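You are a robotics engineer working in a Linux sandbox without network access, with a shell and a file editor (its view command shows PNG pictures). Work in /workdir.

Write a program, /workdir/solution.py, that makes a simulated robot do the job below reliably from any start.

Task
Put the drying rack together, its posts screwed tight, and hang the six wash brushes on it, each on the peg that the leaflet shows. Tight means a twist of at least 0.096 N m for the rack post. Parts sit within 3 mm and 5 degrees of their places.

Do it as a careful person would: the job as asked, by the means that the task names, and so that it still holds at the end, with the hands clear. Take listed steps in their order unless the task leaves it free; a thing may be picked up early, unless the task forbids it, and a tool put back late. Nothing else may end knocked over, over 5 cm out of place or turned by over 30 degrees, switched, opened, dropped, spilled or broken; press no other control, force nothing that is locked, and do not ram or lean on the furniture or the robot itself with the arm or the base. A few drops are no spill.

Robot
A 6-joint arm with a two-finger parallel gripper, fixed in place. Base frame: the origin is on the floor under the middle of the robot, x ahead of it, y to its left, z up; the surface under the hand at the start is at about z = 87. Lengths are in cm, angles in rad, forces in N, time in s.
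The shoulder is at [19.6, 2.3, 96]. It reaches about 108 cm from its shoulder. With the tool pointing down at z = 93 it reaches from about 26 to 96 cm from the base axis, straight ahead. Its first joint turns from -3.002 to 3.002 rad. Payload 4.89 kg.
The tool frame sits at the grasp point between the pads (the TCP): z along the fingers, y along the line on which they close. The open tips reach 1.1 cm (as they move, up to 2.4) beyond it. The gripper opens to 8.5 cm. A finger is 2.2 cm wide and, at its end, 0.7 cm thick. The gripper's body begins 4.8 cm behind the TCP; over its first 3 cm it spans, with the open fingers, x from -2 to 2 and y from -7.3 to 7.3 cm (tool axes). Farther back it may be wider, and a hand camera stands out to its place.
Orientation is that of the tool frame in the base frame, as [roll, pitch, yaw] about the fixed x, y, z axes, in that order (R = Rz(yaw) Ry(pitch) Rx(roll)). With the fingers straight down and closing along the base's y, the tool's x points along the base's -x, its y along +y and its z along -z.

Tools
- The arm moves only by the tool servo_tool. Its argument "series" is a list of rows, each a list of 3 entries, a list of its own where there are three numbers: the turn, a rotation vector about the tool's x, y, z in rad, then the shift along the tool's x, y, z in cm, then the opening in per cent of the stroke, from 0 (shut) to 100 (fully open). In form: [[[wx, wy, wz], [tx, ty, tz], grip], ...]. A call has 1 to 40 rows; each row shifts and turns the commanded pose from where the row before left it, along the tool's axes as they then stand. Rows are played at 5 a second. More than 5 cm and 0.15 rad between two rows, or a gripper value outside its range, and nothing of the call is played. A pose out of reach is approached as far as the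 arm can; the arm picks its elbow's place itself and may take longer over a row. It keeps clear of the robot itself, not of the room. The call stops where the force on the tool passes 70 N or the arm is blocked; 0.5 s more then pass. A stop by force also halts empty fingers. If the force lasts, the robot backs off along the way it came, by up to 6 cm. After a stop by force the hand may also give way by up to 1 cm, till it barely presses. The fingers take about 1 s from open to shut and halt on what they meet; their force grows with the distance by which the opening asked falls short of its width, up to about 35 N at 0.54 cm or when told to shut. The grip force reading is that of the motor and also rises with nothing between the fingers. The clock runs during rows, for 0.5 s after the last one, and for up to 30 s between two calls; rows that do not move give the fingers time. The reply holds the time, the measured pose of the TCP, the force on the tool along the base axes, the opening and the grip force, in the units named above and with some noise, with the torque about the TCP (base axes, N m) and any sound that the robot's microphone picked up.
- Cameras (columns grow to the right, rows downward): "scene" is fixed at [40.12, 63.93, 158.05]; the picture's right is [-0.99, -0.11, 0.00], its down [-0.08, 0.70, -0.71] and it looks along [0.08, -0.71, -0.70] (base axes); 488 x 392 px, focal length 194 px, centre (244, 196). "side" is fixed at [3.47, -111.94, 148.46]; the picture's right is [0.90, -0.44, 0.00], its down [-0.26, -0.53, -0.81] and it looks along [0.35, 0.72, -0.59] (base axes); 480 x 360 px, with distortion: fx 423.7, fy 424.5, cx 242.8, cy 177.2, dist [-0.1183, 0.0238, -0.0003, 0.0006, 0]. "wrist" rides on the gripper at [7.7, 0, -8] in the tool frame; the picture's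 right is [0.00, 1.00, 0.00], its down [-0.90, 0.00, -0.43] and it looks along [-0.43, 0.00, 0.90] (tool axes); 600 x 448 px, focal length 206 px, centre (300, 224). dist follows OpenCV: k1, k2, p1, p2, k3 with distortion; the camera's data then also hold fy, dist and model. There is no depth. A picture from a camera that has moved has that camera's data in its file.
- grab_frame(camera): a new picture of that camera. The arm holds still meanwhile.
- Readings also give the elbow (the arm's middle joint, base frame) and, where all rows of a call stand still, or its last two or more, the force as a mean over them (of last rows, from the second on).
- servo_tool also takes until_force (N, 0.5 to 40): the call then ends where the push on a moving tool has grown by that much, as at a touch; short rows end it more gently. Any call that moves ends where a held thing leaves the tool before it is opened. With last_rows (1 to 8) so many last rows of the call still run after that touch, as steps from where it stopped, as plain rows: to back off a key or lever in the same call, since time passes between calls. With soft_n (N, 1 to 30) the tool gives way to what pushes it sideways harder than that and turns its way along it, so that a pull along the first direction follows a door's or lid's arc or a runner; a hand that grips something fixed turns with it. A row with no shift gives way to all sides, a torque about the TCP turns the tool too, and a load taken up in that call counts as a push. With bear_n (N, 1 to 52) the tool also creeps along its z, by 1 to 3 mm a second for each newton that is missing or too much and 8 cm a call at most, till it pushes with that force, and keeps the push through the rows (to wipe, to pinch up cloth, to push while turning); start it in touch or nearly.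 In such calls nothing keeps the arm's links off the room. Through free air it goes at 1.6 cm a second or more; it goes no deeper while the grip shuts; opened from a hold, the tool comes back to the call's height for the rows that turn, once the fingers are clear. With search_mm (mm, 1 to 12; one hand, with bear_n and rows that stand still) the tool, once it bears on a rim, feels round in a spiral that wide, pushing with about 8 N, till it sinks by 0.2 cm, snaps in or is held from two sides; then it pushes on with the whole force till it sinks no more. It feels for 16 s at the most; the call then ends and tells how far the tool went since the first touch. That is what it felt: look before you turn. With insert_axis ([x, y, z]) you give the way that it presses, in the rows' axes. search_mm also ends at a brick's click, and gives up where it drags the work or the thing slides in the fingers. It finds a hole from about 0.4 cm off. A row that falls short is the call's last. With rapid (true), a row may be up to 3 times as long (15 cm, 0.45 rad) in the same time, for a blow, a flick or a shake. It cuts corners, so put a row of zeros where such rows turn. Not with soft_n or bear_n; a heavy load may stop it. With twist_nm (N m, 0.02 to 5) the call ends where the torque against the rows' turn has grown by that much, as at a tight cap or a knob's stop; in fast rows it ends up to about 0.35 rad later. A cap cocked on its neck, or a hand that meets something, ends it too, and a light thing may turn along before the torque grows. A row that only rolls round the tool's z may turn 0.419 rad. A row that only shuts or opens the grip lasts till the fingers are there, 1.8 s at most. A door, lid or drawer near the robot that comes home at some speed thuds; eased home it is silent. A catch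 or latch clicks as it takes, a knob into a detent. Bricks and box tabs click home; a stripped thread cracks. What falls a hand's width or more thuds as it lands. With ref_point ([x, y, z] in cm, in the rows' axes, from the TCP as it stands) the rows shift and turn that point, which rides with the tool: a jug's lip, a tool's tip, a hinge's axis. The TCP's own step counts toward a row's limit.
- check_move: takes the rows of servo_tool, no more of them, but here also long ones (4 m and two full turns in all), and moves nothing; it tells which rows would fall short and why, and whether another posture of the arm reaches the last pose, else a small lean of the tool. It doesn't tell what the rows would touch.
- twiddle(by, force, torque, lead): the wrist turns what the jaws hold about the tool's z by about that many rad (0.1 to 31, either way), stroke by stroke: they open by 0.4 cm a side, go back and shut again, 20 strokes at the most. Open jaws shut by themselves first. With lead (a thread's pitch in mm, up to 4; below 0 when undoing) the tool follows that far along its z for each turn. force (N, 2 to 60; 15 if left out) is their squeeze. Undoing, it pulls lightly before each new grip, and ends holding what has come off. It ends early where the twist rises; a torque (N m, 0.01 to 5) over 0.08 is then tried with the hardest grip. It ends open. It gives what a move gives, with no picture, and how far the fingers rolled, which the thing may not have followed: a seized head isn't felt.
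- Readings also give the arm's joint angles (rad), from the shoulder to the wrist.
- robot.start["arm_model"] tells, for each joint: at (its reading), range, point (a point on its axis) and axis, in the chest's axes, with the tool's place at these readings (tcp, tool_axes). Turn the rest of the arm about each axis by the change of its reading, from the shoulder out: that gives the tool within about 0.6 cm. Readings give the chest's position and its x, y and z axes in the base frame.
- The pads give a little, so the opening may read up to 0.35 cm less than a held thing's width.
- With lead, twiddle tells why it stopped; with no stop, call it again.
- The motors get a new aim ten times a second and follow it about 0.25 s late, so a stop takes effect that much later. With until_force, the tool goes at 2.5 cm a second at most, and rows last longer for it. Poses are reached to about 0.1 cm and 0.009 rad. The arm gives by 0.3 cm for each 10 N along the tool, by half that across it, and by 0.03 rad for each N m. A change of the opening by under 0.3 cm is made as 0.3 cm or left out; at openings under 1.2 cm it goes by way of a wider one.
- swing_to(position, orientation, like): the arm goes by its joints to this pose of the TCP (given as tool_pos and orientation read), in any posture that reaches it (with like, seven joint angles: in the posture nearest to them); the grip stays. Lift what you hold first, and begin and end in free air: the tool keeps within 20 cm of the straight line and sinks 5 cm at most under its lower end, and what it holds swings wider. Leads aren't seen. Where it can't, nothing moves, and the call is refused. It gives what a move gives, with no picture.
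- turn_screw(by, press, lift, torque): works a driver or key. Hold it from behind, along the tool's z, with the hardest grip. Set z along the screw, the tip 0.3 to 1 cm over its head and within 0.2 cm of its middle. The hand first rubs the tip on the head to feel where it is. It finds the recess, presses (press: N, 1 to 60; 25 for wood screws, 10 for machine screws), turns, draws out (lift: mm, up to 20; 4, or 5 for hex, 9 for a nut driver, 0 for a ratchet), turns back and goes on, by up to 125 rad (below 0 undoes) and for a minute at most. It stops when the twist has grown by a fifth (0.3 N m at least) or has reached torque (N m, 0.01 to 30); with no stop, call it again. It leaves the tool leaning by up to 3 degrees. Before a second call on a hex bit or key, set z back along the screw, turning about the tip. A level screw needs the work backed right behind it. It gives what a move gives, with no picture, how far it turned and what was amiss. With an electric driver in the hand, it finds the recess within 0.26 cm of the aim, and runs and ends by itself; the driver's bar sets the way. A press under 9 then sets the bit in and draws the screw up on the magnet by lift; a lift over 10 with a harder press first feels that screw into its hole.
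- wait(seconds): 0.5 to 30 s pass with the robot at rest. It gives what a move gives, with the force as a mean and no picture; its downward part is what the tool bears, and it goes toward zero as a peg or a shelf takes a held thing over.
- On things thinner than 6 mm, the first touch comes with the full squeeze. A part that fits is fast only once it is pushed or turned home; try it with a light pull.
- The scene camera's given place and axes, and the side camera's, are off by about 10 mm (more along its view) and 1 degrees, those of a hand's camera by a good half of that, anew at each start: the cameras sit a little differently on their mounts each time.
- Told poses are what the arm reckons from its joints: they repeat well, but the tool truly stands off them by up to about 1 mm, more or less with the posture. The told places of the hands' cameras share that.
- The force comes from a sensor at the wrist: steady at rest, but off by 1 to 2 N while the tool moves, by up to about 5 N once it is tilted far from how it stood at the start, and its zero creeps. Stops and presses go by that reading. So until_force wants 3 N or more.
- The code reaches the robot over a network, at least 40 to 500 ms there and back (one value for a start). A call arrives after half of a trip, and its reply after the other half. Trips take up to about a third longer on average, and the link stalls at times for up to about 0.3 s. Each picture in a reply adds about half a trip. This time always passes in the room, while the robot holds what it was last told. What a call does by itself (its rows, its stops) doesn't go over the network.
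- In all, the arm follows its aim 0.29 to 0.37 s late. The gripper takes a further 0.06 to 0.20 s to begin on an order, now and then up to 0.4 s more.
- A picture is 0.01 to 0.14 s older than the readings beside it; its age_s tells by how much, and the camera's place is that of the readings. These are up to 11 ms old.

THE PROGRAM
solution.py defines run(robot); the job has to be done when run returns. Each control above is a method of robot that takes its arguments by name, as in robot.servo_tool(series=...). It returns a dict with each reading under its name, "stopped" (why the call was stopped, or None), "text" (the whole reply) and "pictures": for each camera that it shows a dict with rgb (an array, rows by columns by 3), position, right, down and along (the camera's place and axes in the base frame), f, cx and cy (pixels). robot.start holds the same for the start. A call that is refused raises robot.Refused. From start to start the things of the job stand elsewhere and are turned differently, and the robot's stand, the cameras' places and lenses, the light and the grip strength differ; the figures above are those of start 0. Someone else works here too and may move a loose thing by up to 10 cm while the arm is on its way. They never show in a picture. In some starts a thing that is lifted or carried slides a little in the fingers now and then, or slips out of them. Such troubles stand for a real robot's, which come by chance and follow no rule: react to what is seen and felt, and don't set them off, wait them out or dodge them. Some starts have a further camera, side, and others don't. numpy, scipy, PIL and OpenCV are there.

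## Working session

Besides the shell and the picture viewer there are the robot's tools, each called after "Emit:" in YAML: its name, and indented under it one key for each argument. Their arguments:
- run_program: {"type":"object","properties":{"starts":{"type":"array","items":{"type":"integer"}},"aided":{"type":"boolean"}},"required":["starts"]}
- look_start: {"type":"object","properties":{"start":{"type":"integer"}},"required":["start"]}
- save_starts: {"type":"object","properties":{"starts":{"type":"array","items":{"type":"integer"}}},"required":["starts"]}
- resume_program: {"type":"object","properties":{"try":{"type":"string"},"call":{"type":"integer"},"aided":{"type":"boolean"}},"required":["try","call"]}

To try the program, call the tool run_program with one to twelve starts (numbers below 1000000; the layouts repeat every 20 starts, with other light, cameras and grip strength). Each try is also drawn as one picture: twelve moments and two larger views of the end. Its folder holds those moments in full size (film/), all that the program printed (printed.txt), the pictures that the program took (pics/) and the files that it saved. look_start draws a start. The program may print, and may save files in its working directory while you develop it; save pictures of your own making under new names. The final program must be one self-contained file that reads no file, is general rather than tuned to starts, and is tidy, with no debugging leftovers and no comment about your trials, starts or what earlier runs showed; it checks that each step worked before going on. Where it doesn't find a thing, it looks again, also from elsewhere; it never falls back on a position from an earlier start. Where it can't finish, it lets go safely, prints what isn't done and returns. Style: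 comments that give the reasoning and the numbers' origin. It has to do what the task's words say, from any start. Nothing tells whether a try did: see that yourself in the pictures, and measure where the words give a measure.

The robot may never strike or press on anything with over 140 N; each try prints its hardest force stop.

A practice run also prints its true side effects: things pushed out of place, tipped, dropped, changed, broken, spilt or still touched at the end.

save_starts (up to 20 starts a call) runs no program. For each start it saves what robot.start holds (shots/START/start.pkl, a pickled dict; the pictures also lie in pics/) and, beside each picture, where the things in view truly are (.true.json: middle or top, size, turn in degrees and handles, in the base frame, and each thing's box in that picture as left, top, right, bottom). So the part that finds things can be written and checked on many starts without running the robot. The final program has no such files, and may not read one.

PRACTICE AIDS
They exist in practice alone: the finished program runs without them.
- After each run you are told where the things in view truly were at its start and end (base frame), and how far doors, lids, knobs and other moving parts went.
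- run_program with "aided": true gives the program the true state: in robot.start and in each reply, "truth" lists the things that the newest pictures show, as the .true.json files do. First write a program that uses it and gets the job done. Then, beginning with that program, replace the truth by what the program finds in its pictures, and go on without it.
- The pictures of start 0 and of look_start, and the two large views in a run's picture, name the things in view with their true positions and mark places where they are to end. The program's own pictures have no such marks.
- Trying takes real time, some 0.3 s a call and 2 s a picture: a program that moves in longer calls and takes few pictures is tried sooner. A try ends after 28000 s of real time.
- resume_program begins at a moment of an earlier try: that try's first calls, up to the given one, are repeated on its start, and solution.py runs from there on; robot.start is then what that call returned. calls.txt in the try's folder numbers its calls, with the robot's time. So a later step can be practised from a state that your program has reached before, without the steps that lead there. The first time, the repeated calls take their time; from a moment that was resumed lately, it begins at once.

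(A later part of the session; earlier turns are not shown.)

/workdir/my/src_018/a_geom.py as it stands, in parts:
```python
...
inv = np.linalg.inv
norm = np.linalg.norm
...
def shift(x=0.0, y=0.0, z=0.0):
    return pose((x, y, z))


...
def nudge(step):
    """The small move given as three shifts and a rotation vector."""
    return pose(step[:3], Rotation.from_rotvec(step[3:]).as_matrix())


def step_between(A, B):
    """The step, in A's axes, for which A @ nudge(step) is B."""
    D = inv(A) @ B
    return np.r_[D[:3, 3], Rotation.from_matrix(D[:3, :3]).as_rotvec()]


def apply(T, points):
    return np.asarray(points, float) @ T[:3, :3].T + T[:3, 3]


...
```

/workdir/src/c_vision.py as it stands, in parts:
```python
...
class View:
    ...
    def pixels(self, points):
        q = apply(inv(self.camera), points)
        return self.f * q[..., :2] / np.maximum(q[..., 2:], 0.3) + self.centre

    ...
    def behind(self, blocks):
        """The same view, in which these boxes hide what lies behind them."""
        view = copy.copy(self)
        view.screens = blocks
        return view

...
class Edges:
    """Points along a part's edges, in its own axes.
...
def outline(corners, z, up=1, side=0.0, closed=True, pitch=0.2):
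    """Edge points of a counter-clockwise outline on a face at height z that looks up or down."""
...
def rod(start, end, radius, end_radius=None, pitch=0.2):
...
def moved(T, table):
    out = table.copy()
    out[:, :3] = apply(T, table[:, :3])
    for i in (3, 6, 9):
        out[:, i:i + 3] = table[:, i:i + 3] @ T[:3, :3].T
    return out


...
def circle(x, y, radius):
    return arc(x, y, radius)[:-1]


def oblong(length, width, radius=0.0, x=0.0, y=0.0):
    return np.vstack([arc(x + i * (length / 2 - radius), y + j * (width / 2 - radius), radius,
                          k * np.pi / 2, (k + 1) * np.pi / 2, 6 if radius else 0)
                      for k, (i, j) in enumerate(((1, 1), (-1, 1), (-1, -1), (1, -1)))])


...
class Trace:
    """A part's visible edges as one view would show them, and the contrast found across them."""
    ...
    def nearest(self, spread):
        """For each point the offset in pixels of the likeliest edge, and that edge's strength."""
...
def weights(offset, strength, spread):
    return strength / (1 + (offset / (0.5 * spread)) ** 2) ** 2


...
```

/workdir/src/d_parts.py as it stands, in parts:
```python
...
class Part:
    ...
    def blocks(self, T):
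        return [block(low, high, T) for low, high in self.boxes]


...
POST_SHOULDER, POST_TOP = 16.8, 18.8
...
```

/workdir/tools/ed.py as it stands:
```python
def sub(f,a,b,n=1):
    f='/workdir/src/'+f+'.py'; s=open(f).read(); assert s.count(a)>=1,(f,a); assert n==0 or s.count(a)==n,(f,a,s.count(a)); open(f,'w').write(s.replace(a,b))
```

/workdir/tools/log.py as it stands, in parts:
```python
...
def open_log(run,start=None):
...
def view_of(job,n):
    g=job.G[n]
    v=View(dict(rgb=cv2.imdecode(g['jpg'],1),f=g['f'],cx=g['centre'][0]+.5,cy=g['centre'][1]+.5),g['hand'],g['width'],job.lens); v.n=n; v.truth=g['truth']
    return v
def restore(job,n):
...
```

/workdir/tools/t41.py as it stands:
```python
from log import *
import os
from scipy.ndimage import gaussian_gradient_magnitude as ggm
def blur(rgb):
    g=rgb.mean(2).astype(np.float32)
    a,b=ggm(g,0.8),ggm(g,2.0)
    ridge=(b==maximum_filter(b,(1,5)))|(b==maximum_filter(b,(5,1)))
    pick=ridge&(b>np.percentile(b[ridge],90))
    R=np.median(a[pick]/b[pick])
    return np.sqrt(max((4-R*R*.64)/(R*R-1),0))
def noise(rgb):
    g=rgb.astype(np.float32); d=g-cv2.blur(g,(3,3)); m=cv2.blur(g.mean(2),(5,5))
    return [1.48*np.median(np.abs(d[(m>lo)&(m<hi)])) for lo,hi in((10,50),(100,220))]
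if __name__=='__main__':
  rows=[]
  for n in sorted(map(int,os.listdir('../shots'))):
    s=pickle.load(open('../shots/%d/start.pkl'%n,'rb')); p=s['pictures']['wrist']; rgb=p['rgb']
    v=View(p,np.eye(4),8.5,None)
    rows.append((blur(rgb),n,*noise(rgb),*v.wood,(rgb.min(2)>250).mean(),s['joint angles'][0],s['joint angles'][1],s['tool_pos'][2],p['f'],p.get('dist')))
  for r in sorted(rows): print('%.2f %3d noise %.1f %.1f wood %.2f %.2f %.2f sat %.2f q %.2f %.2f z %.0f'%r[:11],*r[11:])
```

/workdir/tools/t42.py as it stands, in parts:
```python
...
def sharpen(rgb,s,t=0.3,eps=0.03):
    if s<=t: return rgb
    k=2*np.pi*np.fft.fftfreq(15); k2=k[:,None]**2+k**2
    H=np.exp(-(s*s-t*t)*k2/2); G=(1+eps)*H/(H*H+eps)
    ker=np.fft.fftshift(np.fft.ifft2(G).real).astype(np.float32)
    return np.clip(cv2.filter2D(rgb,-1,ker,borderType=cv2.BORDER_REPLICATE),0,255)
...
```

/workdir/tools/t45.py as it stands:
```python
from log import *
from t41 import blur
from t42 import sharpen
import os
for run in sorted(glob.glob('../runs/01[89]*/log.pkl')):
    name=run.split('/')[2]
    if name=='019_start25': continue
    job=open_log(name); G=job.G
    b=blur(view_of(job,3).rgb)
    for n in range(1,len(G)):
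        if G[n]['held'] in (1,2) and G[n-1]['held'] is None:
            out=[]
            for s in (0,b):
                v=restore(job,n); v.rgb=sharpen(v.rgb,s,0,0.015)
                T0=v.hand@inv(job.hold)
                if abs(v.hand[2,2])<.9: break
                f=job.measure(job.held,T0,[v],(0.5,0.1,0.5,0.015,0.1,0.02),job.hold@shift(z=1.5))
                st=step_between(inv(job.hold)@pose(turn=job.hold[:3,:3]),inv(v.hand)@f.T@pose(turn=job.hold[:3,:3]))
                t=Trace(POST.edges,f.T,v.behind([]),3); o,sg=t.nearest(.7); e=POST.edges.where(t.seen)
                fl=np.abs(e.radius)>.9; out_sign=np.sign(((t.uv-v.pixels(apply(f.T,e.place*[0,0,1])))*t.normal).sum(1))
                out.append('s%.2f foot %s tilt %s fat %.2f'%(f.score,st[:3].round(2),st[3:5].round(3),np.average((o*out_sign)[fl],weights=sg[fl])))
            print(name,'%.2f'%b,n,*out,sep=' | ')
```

View /workdir/my/s.png

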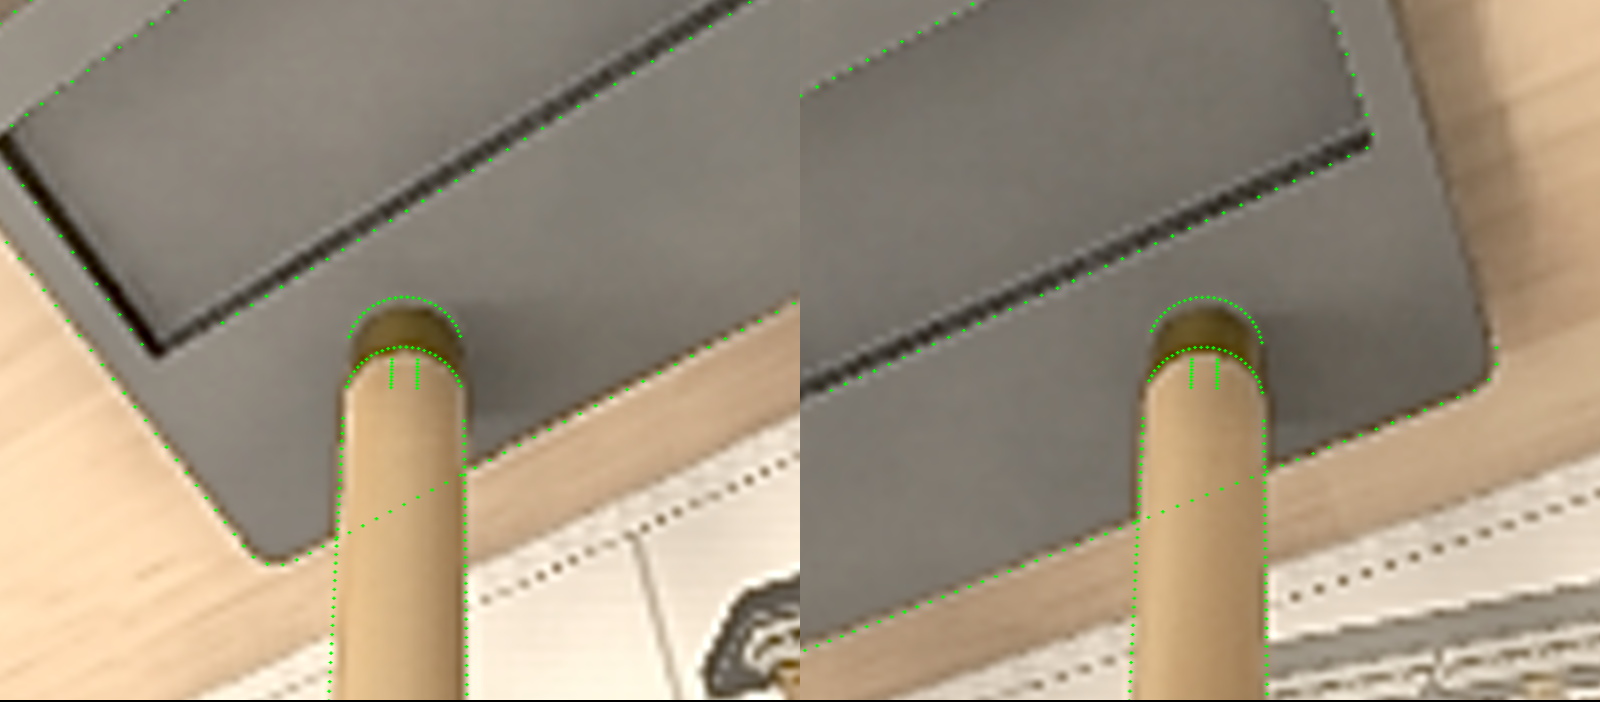

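```bash
cd /workdir/tools && cat > t53.py <<'E'
from log import *
from t41 import blur
from t42 import sharpen
names='L W rc low rx ry rl rw sx sy pr foot ferr sh shr top topr pinr studr'.split()
p0=np.array([24.4,9.8,.62,.4,5.8,-1.7,11.16,4.14,7.6,2.4,1.0,0,1.4,16.8,.92,18.8,.25,.37,.22])
def ol(c,z,up,side,n):
    c=np.asarray(c,float); per=norm(np.diff(np.vstack([c,c[:1]]),axis=0),axis=1).sum()
    return outline(c,z,up,side=side,pitch=per/n)
def rect(l,w,x,y,z,side):
    c=oblong(l,w,0,x,y)[::-1]
    return np.vstack([outline([a,b],z,1,side=side,closed=False,pitch=norm(a-b)/(30 if abs(a[0]-b[0])>1 else 12)) for a,b in zip(c,np.roll(c,-1,0))])
def base(p,studs):
    L,W,rc,low,rx,ry,rl,rw,sx,sy=p[:10]
    return np.vstack([ol(oblong(L,W,rc),2,1,1.6,220),ol(oblong(L,W,rc),low,-1,1.6,220)]+[rect(rl,rw,s*rx,ry,2,.8) for s in(1,-1)]+[rod((s*sx,sy,2.1),(s*sx,sy,3),p[18],pitch=.1) for s in studs])
def post(p,s):
    r,foot,ferr,sh,shr,top,topr,pinr=p[10:18]
    return moved(shift(s*p[8],p[9],2),np.vstack([rod((0,0,1.8),(0,0,16.5),r),ol(circle(0,0,r),foot,0,3,50),ol(circle(0,0,r),ferr,0,3,50),ol(circle(0,0,shr),sh,1,3,40),rod((0,0,17.2),(0,0,18.4),pinr,pitch=.1),ol(circle(0,0,topr),top,1,1,16)]))
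S=[]
for run in sorted(glob.glob('../runs/01[89]*/log.pkl')):
    name=run.split('/')[2]
    if name in('019_start25','019_start5'): continue
    job=open_log(name); G=job.G; N=len(G); mount=G[-1]['mount']
    ns=list(range(2,10))+[n+1 for n in range(N-3) if G[n]['held'] in(1,2) and G[n+1]['held'] is None and any(G[n+2]['state'][k][2] is not None and G[n]['held']==k for k in(1,2))]
    if name[:3]=='018': ns+=[N-2,N-1]
    for n in ns:
        restore(job,max(n+(n<N-2),12) if n>10 else 11); job.held=None; v=view_of(job,n); v.rgb=sharpen(v.rgb,blur(v.rgb),0,.015)
        ps=[(np.sign(t.seat[0,3]),t) for t in job.posts if t.seat is not None]
        items=[(lambda p,st=[s for s in(1,-1) if s not in [a for a,_ in ps]]:base(p,st),v.behind(job.blocks(job.base,*[t for t in job.things if t.lost])))]
        items+=[(lambda p,s=s:post(p,s),v.behind(job.blocks(t,job.base,*[t for t in job.things if t.lost]))) for s,t in ps]
        S.append([name,job.base.T.copy(),job.base.T.copy(),items])
p=p0.copy(); K=len(p)
for it in range(6):
    H=np.diag(np.full(K,1/.3**2)); H[0,0]=H[15,15]=1e8; g=-H@(p-p0); keep=[]
    for s in S:
        name,T0,T,items=s; h=np.zeros((K+6,K+6)); b=np.zeros(K+6)
        P=np.diag(1/np.array([.1,.1,.1,.004,.004,.004])**2); h[K:,K:]=P; b[K:]=-P@step_between(T0,T)
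        for f,v in items:
            tb=f(p); e=Edges(tb); t=Trace(e,T,v,3)
            if not t.count: continue
            o,sg=t.nearest(1.0); w=weights(o,sg,1.2)/.5**2*.2
            J=np.zeros((t.count,K+6)); J[:,K:]=t.by_part
            sgn=np.sign(((t.uv-v.pixels(apply(T,e.place[t.seen])))*t.normal).sum(1))
            for k in range(K):
                d=((f(p+1e-4*np.eye(K)[k])-tb)/1e-4)[t.seen]
                J[:,k]=(t.by_part[:,:3]*d[:,:3]).sum(1)+sgn*np.abs(d[:,12])*norm(t.by_part[:,:3],axis=1)
            h+=J.T@(J*w[:,None]); b+=J.T@(w*o)
        A=inv(h[K:,K:]); H+=h[:K,:K]-h[:K,K:]@A@h[K:,:K]; g+=b[:K]-h[:K,K:]@A@b[K:]; keep.append((A,h[K:,:K],b[K:]))
    d=np.linalg.solve(H,g); p+=d
    for s,(A,C,b) in zip(S,keep): s[2]=s[2]@nudge(A@(b-C@d))
    if it in(2,5): print(*['%s %.3f(%.3f)'%x for x in zip(names,p,np.sqrt(np.diag(inv(H))))],flush=True)
E
time python3 t53.py
```

```text
L 24.400(0.000) W 9.792(0.003) rc 0.652(0.012) low 0.353(0.011) rx 5.797(0.003) ry -1.700(0.002) rl 11.153(0.005) rw 4.132(0.004) sx 7.589(0.004) sy 2.409(0.005) pr 0.977(0.002) foot 0.225(0.015) ferr 1.478(0.014) sh 16.825(0.010) shr 0.983(0.006) top 18.800(0.000) topr 0.296(0.013) pinr 0.369(0.004) studr 0.219(0.003)
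L 24.400(0.000) W 9.793(0.003) rc 0.651(0.012) low 0.356(0.011) rx 5.797(0.003) ry -1.699(0.002) rl 11.154(0.005) rw 4.133(0.004) sx 7.586(0.004) sy 2.410(0.005) pr 0.974(0.002) foot 0.231(0.015) ferr 1.478(0.014) sh 16.830(0.009) shr 0.986(0.006) top 18.800(0.000) topr 0.353(0.011) pinr 0.369(0.005) studr 0.221(0.003)
real	0m21.727s
user	0m21.597s
sys	0m0.314s
```

```bash
cd /workdir/tools && python3 - <<'E'
from ed import sub
sub('d_parts','''    np.vstack([rod((0, 0, 0.2), (0, 0, POST_SHOULDER - 0.2), 0.99),
               outline(circle(0, 0, 0.95), POST_SHOULDER, side=3, pitch=0.15),
               outline(circle(0, 0, 0.99), 1.6, 0, side=3, pitch=0.07),  # where the wood meets the brass foot
               outline(circle(0, 0, 0.99), 0.25, -1, side=3, pitch=0.15),''','''    np.vstack([rod((0, 0, 1.5), (0, 0, POST_SHOULDER - 0.2), 0.99),
               outline(circle(0, 0, 0.95), POST_SHOULDER, side=3, pitch=0.15),
               outline(circle(0, 0, 1.0), 1.4, 0, side=3, pitch=0.07),  # where the wood meets the brass foot
               outline(circle(0, 0, 0.92), 0, -1, side=3, pitch=0.15),''')
E
python3 t49.py | cut -c1-140; python3 t45.py | cut -d'|' -f1,2,3,5
```

```text
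start14 22 est-true [ 0.16  0.03 -0.23] expected-true [ 0.02  0.01 -0.14] tilt est [ 0.011 -0.001] exp [-0.     0.001] world est 0.012 true 
start14 25 est-true [ 0.09  0.02 -0.11] expected-true [ 0.02 -0.03 -0.09] tilt est [0.006 0.005] exp [0.004 0.002] world est 0.003 true 0 ba
start16 28 est-true [-0.12  0.04  0.04] expected-true [-0.07  0.08  0.01] tilt est [-0.013 -0.002] exp [-0.    -0.002] world est 0.016 true 
start16 31 est-true [-0.06  0.08  0.03] expected-true [ 0.09  0.03 -0.02] tilt est [-0.012  0.006] exp [0.002 0.004] world est 0.019 true 0 
start17 23 est-true [-0.04  0.07 -0.06] expected-true [ 0.03 -0.03 -0.14] tilt est [-0.02   0.006] exp [-0.007  0.006] world est 0.018 true 
start17 27 est-true [-0.11  0.03  0.04] expected-true [-0.01  0.   -0.08] tilt est [-0.016  0.002] exp [-0.003  0.002] world est 0.014 true 
start19 22 est-true [ 0.07 -0.   -0.1 ] expected-true [ 0.02  0.01 -0.09] tilt est [-0.006 -0.002] exp [ 0.    -0.002] world est 0.009 true 
start19 25 est-true [ 0.12  0.01 -0.19] expected-true [-0.    0.03 -0.14] tilt est [-0.002  0.001] exp [-0.     0.004] world est 0.005 true 
start4 28 est-true [-0.11 -0.03 -0.1 ] expected-true [-0.11  0.02 -0.13] tilt est [-0.006 -0.005] exp [ 0.004 -0.002] world est 0.018 true 0
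start4 31 est-true [-0.2  -0.05 -0.01] expected-true [-0.15 -0.05 -0.08] tilt est [-0.016  0.005] exp [-0.002  0.002] world est 0.017 true 0
start7 23 est-true [ 0.08 -0.03 -0.  ] expected-true [-0.06 -0.09  0.05] tilt est [ 0.005 -0.002] exp [ 0.002 -0.001] world est 0.010 true 0
start7 26 est-true [-0.05 -0.06  0.03] expected-true [-0.1  -0.07  0.02] tilt est [-0.004 -0.003] exp [-0.002  0.002] world est 0.009 true 0
start0 39 est-true [-0.06  0.02 -0.11] expected-true [-0.18  0.01 -0.04] tilt est [-0.008  0.003] exp [-0.002  0.002] world est 0.011 true 0
start20 14 est-true [-0.03  0.02 -0.05] expected-true [-0.04  0.03 -0.05] tilt est [-0.006  0.   ] exp [-0.002  0.002] world est 0.007 true 
start20 17 est-true [ 0.1  -0.02 -0.17] expected-true [-0.04 -0.04 -0.07] tilt est [ 0.004 -0.001] exp [-0.    -0.004] world est 0.003 true 
start24 20 est-true [-0.05  0.05 -0.  ] expected-true [-0.09  0.07 -0.04] tilt est [-0.017 -0.   ] exp [-0.005 -0.   ] world est 0.015 true 
start24 26 est-true [-0.05  0.01  0.02] expected-true [-0.18  0.05  0.07] tilt est [-0.01   0.002] exp [ 0.002 -0.001] world est 0.013 true 
start4 14 est-true [-0.05 -0.02 -0.05] expected-true [-0.08 -0.03 -0.06] tilt est [-0.013 -0.003] exp [-0.002 -0.004] world est 0.011 true 0
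start4 17 est-true [-0.11  0.01 -0.09] expected-true [-0.15  0.06 -0.11] tilt est [-0.016 -0.007] exp [-0.002  0.   ] world est 0.014 true 0
018_start14 | 0.00 | 22 | s0.68 foot [ 0.04  0.04 -0.11] tilt [-0.001 -0.014] fat -0.15
018_start14 | 0.00 | 25 | s0.69 foot [ 0.06  0.01 -0.03] tilt [ 0.004 -0.002] fat -0.01
018_start16 | 0.62 | 28 | s0.72 foot [ 0.07 -0.03  0.04] tilt [-0.     0.014] fat 0.12
018_start16 | 0.62 | 31 | s0.74 foot [-0.02  0.03  0.06] tilt [0.003 0.015] fat 0.14
018_start17 | 0.66 | 23 | s0.70 foot [0.05 0.1  0.1 ] tilt [0.001 0.014] fat 0.19
018_start17 | 0.66 | 27 | s0.74 foot [0.02 0.03 0.14] tilt [0.    0.014] fat 0.10
018_start19 | 0.29 | 22 | s0.66 foot [ 0.08 -0.02 -0.07] tilt [-0.    -0.009] fat -0.03
018_start19 | 0.29 | 25 | s0.67 foot [ 0.15 -0.01 -0.11] tilt [-0.002 -0.002] fat 0.06
018_start4 | 0.52 | 28 | s0.75 foot [ 0.08 -0.02  0.09] tilt [-0.003  0.015] fat 0.20
018_start4 | 0.52 | 31 | s0.76 foot [ 0.08 -0.03  0.08] tilt [0.003 0.015] fat 0.01
018_start7 | 0.53 | 23 | s0.66 foot [ 0.16  0.07 -0.19] tilt [-0.001  0.003] fat 0.08
018_start7 | 0.53 | 26 | s0.65 foot [ 0.07  0.05 -0.01] tilt [-0.004  0.   ] fat 0.08
019_start0 | 0.20 | 31
019_start0 | 0.20 | 39 | s0.75 foot [ 0.19 -0.   -0.16] tilt [0.001 0.002] fat 0.00
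019_start20 | 0.00 | 14 | s0.74 foot [0.05 0.   0.03] tilt [-0.001  0.008] fat 0.10
019_start20 | 0.00 | 17 | s0.69 foot [ 0.1  -0.01 -0.16] tilt [ 0.003 -0.01 ] fat -0.03
019_start24 | 0.87 | 20 | s0.63 foot [ 0.18 -0.03 -0.11] tilt [0.    0.005] fat 0.11
019_start24 | 0.87 | 26 | s0.74 foot [ 0.25 -0.07 -0.05] tilt [0.002 0.012] fat 0.20
019_start4 | 0.52 | 14 | s0.76 foot [0.13 0.01 0.02] tilt [0.001 0.012] fat 0.15
019_start4 | 0.52 | 17 | s0.78 foot [0.17 0.02 0.03] tilt [-0.007  0.015] fat -0.06
```

```bash
cd /workdir; wc -l src/*.py; cat dev.sh build.sh; cat src/a_geom.py src/b_arm.py
```

```text
    86 src/a_geom.py
   179 src/b_arm.py
    84 src/c_search.py
   375 src/c_vision.py
   162 src/d_parts.py
   119 src/e_room.py
    35 src/exp_head.py
   369 src/f_bench.py
   450 src/g_job.py
    64 src/x_dev.py
    16 src/x_exp.py
    18 src/y1.py
    26 src/y2.py
    25 src/y3.py
    27 src/y4.py
    22 src/y5.py
    29 src/y6.py
    19 src/y7.py
    11 src/y8.py
  2116 total
#!/bin/bash
cd /workdir; ./build.sh a_geom b_arm c_vision c_search d_parts e_room f_bench g_job x_dev "$@"
#!/bin/bash
cd /workdir; (for n in "$@"; do cat src/$n.py; done) > solution.py; python3 -c "import ast;ast.parse(open('solution.py').read())"
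import copy
import itertools

import cv2
import numpy as np
from scipy.linalg import eigh
from scipy.ndimage import gaussian_filter1d, maximum_filter, maximum_filter1d
from scipy.optimize import least_squares
from scipy.spatial.transform import Rotation

# ---------------------------------------------------------------------------------------------
# Poses: 4 x 4 matrices, cm and rad.
# ---------------------------------------------------------------------------------------------
X, Y, Z = np.eye(3)
inv = np.linalg.inv
norm = np.linalg.norm


def pose(place=(0, 0, 0), turn=None):
    T = np.eye(4)
    T[:3, 3] = place
    if turn is not None:
        T[:3, :3] = turn
    return T


def shift(x=0.0, y=0.0, z=0.0):
    return pose((x, y, z))


def spin(axis, angle):
    return pose(turn=Rotation.from_rotvec(np.multiply(axis, angle)).as_matrix())


def nudge(step):
    """The small move given as three shifts and a rotation vector."""
    return pose(step[:3], Rotation.from_rotvec(step[3:]).as_matrix())


def step_between(A, B):
    """The step, in A's axes, for which A @ nudge(step) is B."""
    D = inv(A) @ B
    return np.r_[D[:3, 3], Rotation.from_matrix(D[:3, :3]).as_rotvec()]


def apply(T, points):
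    return np.asarray(points, float) @ T[:3, :3].T + T[:3, 3]


def unit(v):
    return v / np.maximum(norm(v, axis=-1, keepdims=True), 1e-9)


def wrap(angle):
    return (angle + np.pi) % (2 * np.pi) - np.pi


def heading(T):
    return np.arctan2(T[1, 0], T[0, 0])


def level(x, y, z, yaw):
    return shift(x, y, z) @ spin(Z, yaw)


def bearing(v):
    return np.arctan2(v[1], v[0])


def apart(A, B):
    return norm(A[:3, 3] - B[:3, 3])


def lean(T):
    """The angle between a pose's z and the vertical."""
    return np.arccos(np.clip(T[2, 2], -1, 1))


def block(low, high, T=np.eye(4)):
    """A box between two corners in T's axes, as its middle's pose and its half sizes."""
    low, high = np.array(low, float), np.array(high, float)
    return T @ pose((low + high) / 2), (high - low) / 2


# Fingers straight down, with the camera on the side of the x axis.
DOWN = spin(X, np.pi)


# ---------------------------------------------------------------------------------------------
# The arm: kinematics, and moves given as poses in the base frame.
# ---------------------------------------------------------------------------------------------
class Trouble(Exception):
    """A step did not go as it should; the message says what was seen or felt."""


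class Missing(Trouble):
    """A thing was looked for all over the desk, and not found."""


class Chain:
    """The six joints, in the posture that the arm starts in: elbow up, wrist not flipped."""

    def __init__(self, start):
        model = start["arm_model"]
        point = np.array(model["point"], float) + start["chest position"]
        axis = np.array(model["axis"], float)
        across = axis[1]

        def in_plane(v):
            return norm(v - across * (v @ across))

        wrist = point[5] + axis[5] * ((point[6] - point[5]) @ axis[5])
        self.foot = point[0]
        self.upper, self.fore = in_plane(point[3] - point[1]), in_plane(point[4] - point[3])
        self.shoulder_side = (point[1] - point[0]) @ across
        self.elbow_side = (point[3] - point[0]) @ across
        self.wrist_side = (wrist - point[0]) @ across
        self.wrist_link = in_plane(wrist - point[4])
        self.hand = norm(np.array(model["tcp"]) + start["chest position"] - wrist)
        self.low, self.high = np.array(model["range"], float)[[0, 1, 3, 4, 5, 6]].T

    def joints(self, T):
        """The joint angles for a pose of the TCP, or None where the arm is too short."""
        z = T[:3, 2]
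        wrist = T[:3, 3] - self.hand * z - self.foot
        radius = np.hypot(wrist[0], wrist[1])
        if radius < self.wrist_side + 1:
            return None
        q1 = np.arctan2(wrist[1], wrist[0]) - np.arcsin(self.wrist_side / radius)
        out, across = self._plane(q1)
        q5 = np.arccos(np.clip(-z @ across, -1, 1))
        link = unit(np.cross(z, across))
        ahead, up = (wrist - self.wrist_link * link) @ out, (wrist - self.wrist_link * link)[2]
        bend = (ahead ** 2 + up ** 2 - self.upper ** 2 - self.fore ** 2) / (2 * self.upper * self.fore)
        if abs(bend) > 1:
            return None
        q3 = np.arccos(bend)
        q2 = np.arctan2(ahead, up) - np.arctan2(self.fore * np.sin(q3), self.upper + self.fore * bend)
        q4 = q2 + q3 - np.arctan2(-link[2], link @ out)
        q6 = np.arctan2(np.cross(-link, T[:3, 0]) @ z, -link @ T[:3, 0])
        return np.array([q1, q2, q3, q4, q5, q6])

    def spare(self, q):
        """How far the joint nearest to its limit is from it."""
        return -1.0 if q is None else min((q - self.low).min(), (self.high - q).min())

    def radius(self, z):
        """How far from the foot the tool gets pointing down at height z, with the elbow bent by 0.4 rad."""
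        stretch = np.cos(0.4 / 2) * (self.upper + self.fore)
        return np.hypot(np.sqrt(stretch ** 2 - (z + self.hand - self.foot[2]) ** 2) + self.wrist_link, self.wrist_side)

    def turn(self, q):
        """The tool's axes at these joint angles."""
        out, across = self._plane(q[0])
        pitch = q[1] + q[2] - q[3]
        link = np.cos(pitch) * out - np.sin(pitch) * Z
        z = np.sin(q[4]) * np.cross(across, link) - np.cos(q[4]) * across
        x = -np.cos(q[5]) * link - np.sin(q[5]) * np.cross(z, link)
        return np.c_[x, np.cross(z, x), z]

    def spheres(self, T, q):
        """Rows of x, y, z and radius that cover the forearm and the wrist."""
        out, across = self._plane(q[0])
        wrist = T[:3, 3] - self.hand * T[:3, 2]
        middle = wrist - self.wrist_link * unit(np.cross(T[:3, 2], across))
        fore_end = middle - (self.wrist_side - self.elbow_side) * across
        elbow = self.foot + self.upper * (np.sin(q[1]) * out + np.cos(q[1]) * Z) + self.elbow_side * across
        links = ((wrist, middle, 3), (middle, fore_end, 4), (fore_end, elbow, 9))
        centres = np.vstack([np.linspace(a, b, count) for a, b, count in links])
        return np.c_[centres, np.full(len(centres), 5.8)]

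    @staticmethod
    def _plane(q1):
        return np.array([np.cos(q1), np.sin(q1), 0]), np.array([-np.sin(q1), np.cos(q1), 0])


STROKE = 8.5  # cm between the open fingers


class Arm:
    """Keeps the readings and the commanded pose, from which the rows of each call go on."""

    def __init__(self, robot):
        self.robot = robot
        self.chain = Chain(robot.start)
        self.read(robot.start)
        self.aim = self.T.copy()
        self.opening = min(100 * self.width / STROKE, 100.0)

    def read(self, reply):
        self.reply = reply
        self.T = pose(reply["tool_pos"], Rotation.from_euler("xyz", reply["orientation"]).as_matrix())
        self.force = np.array(reply["contact_force"], float)
        self.width = float(reply["grip_width"])
        self.stopped = reply.get("stopped") or ""
        self.emptied = "left the tool" in self.stopped
        return reply

    def adopt(self, reply):
        """Take the readings of a call that moved the commanded pose by itself."""
        self.read(reply)
        self.aim = self.T.copy()
        return reply

    def play(self, poses, settle=1, **options):
        """Go through these poses, one a row. True unless the call was stopped."""
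        rows = []
        for T in list(poses) + [poses[-1] if len(poses) else self.aim] * settle:
            step = step_between(self.aim, T)
            rows.append([step[3:].tolist(), step[:3].tolist(), self.opening])
            self.aim = T
        for first in range(0, len(rows), 40):
            self.read(self.robot.servo_tool(series=rows[first:first + 40], **options))
            if self.stopped:
                self.aim = self.T.copy()
                if self.emptied:
                    raise Trouble("it slipped out of the fingers")
                return False
        return True

    def way(self, start, goal, stride=3.0, swing=0.12):
        """Poses along the straight line, turning the way round that the last joint allows."""
        a, b = self.chain.joints(start), self.chain.joints(goal)
        step = step_between(start, goal)
        if norm(step[3:]) < 0.3 or a is None or b is None:
            def turn(s):
                return (start @ nudge(step * s))[:3, :3]
        else:
            def turn(s):
                return self.chain.turn(a + (b - a) * s)
        fine = Rotation.from_matrix([turn(s) for s in np.linspace(0, 1, 13)])
        angle = 12 * (fine[:-1].inv() * fine[1:]).magnitude().max()
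        count = int(np.ceil(max(apart(start, goal) / stride, angle / swing, 1)))
        return [pose(start[:3, 3] + (goal[:3, 3] - start[:3, 3]) * s, turn(s))
                for s in np.arange(1, count) / count] + [goal]

    def route(self, goals, **pace):
        poses = [self.aim]
        for goal in goals:
            poses += self.way(poses[-1], goal, **pace)
        return poses[1:]

    def go(self, *goals, **pace):
        """A move through free air. If it meets something, the hand goes a little way back."""
        poses = [self.aim] + self.route(goals, **pace)
        if not self.play(poses[1:]) or apart(self.T, goals[-1]) > 0.6:
            why = self.stopped or "it fell %.1f cm short" % apart(self.T, goals[-1])
            self.aim = self.T.copy()
            if norm(self.force) > 20 or "force" in why:
                came = poses[:1 + int(np.argmin([norm(step_between(self.T, T) * (1, 1, 1, 20, 20, 20)) for T in poses]))]
                self.play(self.route(came[-2:][::-1], stride=1.0))
            raise Trouble("the arm did not get through: %s" % why.split(";")[0])
        # The arm stands within half a step (0.05 cm, 0.0045 rad) of its aim. Any more is sag or
        # drift, which the next move is to make good.
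        gap, turn = self.T[:3, 3] - self.aim[:3, 3], step_between(self.aim, self.T)[3:]
        self.aim = pose(gap - np.clip(gap, -0.06, 0.06)) @ self.aim @ spin(turn - np.clip(turn, -0.006, 0.006), 1)

    def feel(self, goal, force, stride=0.3):
        """A slow move that ends at a touch. True if it touched."""
        return not self.play(self.route([goal], stride=stride, swing=0.03), until_force=force)

    def fingers(self, width):
        self.opening = float(np.clip(100 * width / STROKE, 0, 100))
        self.play([], settle=2)
        return self.width
```

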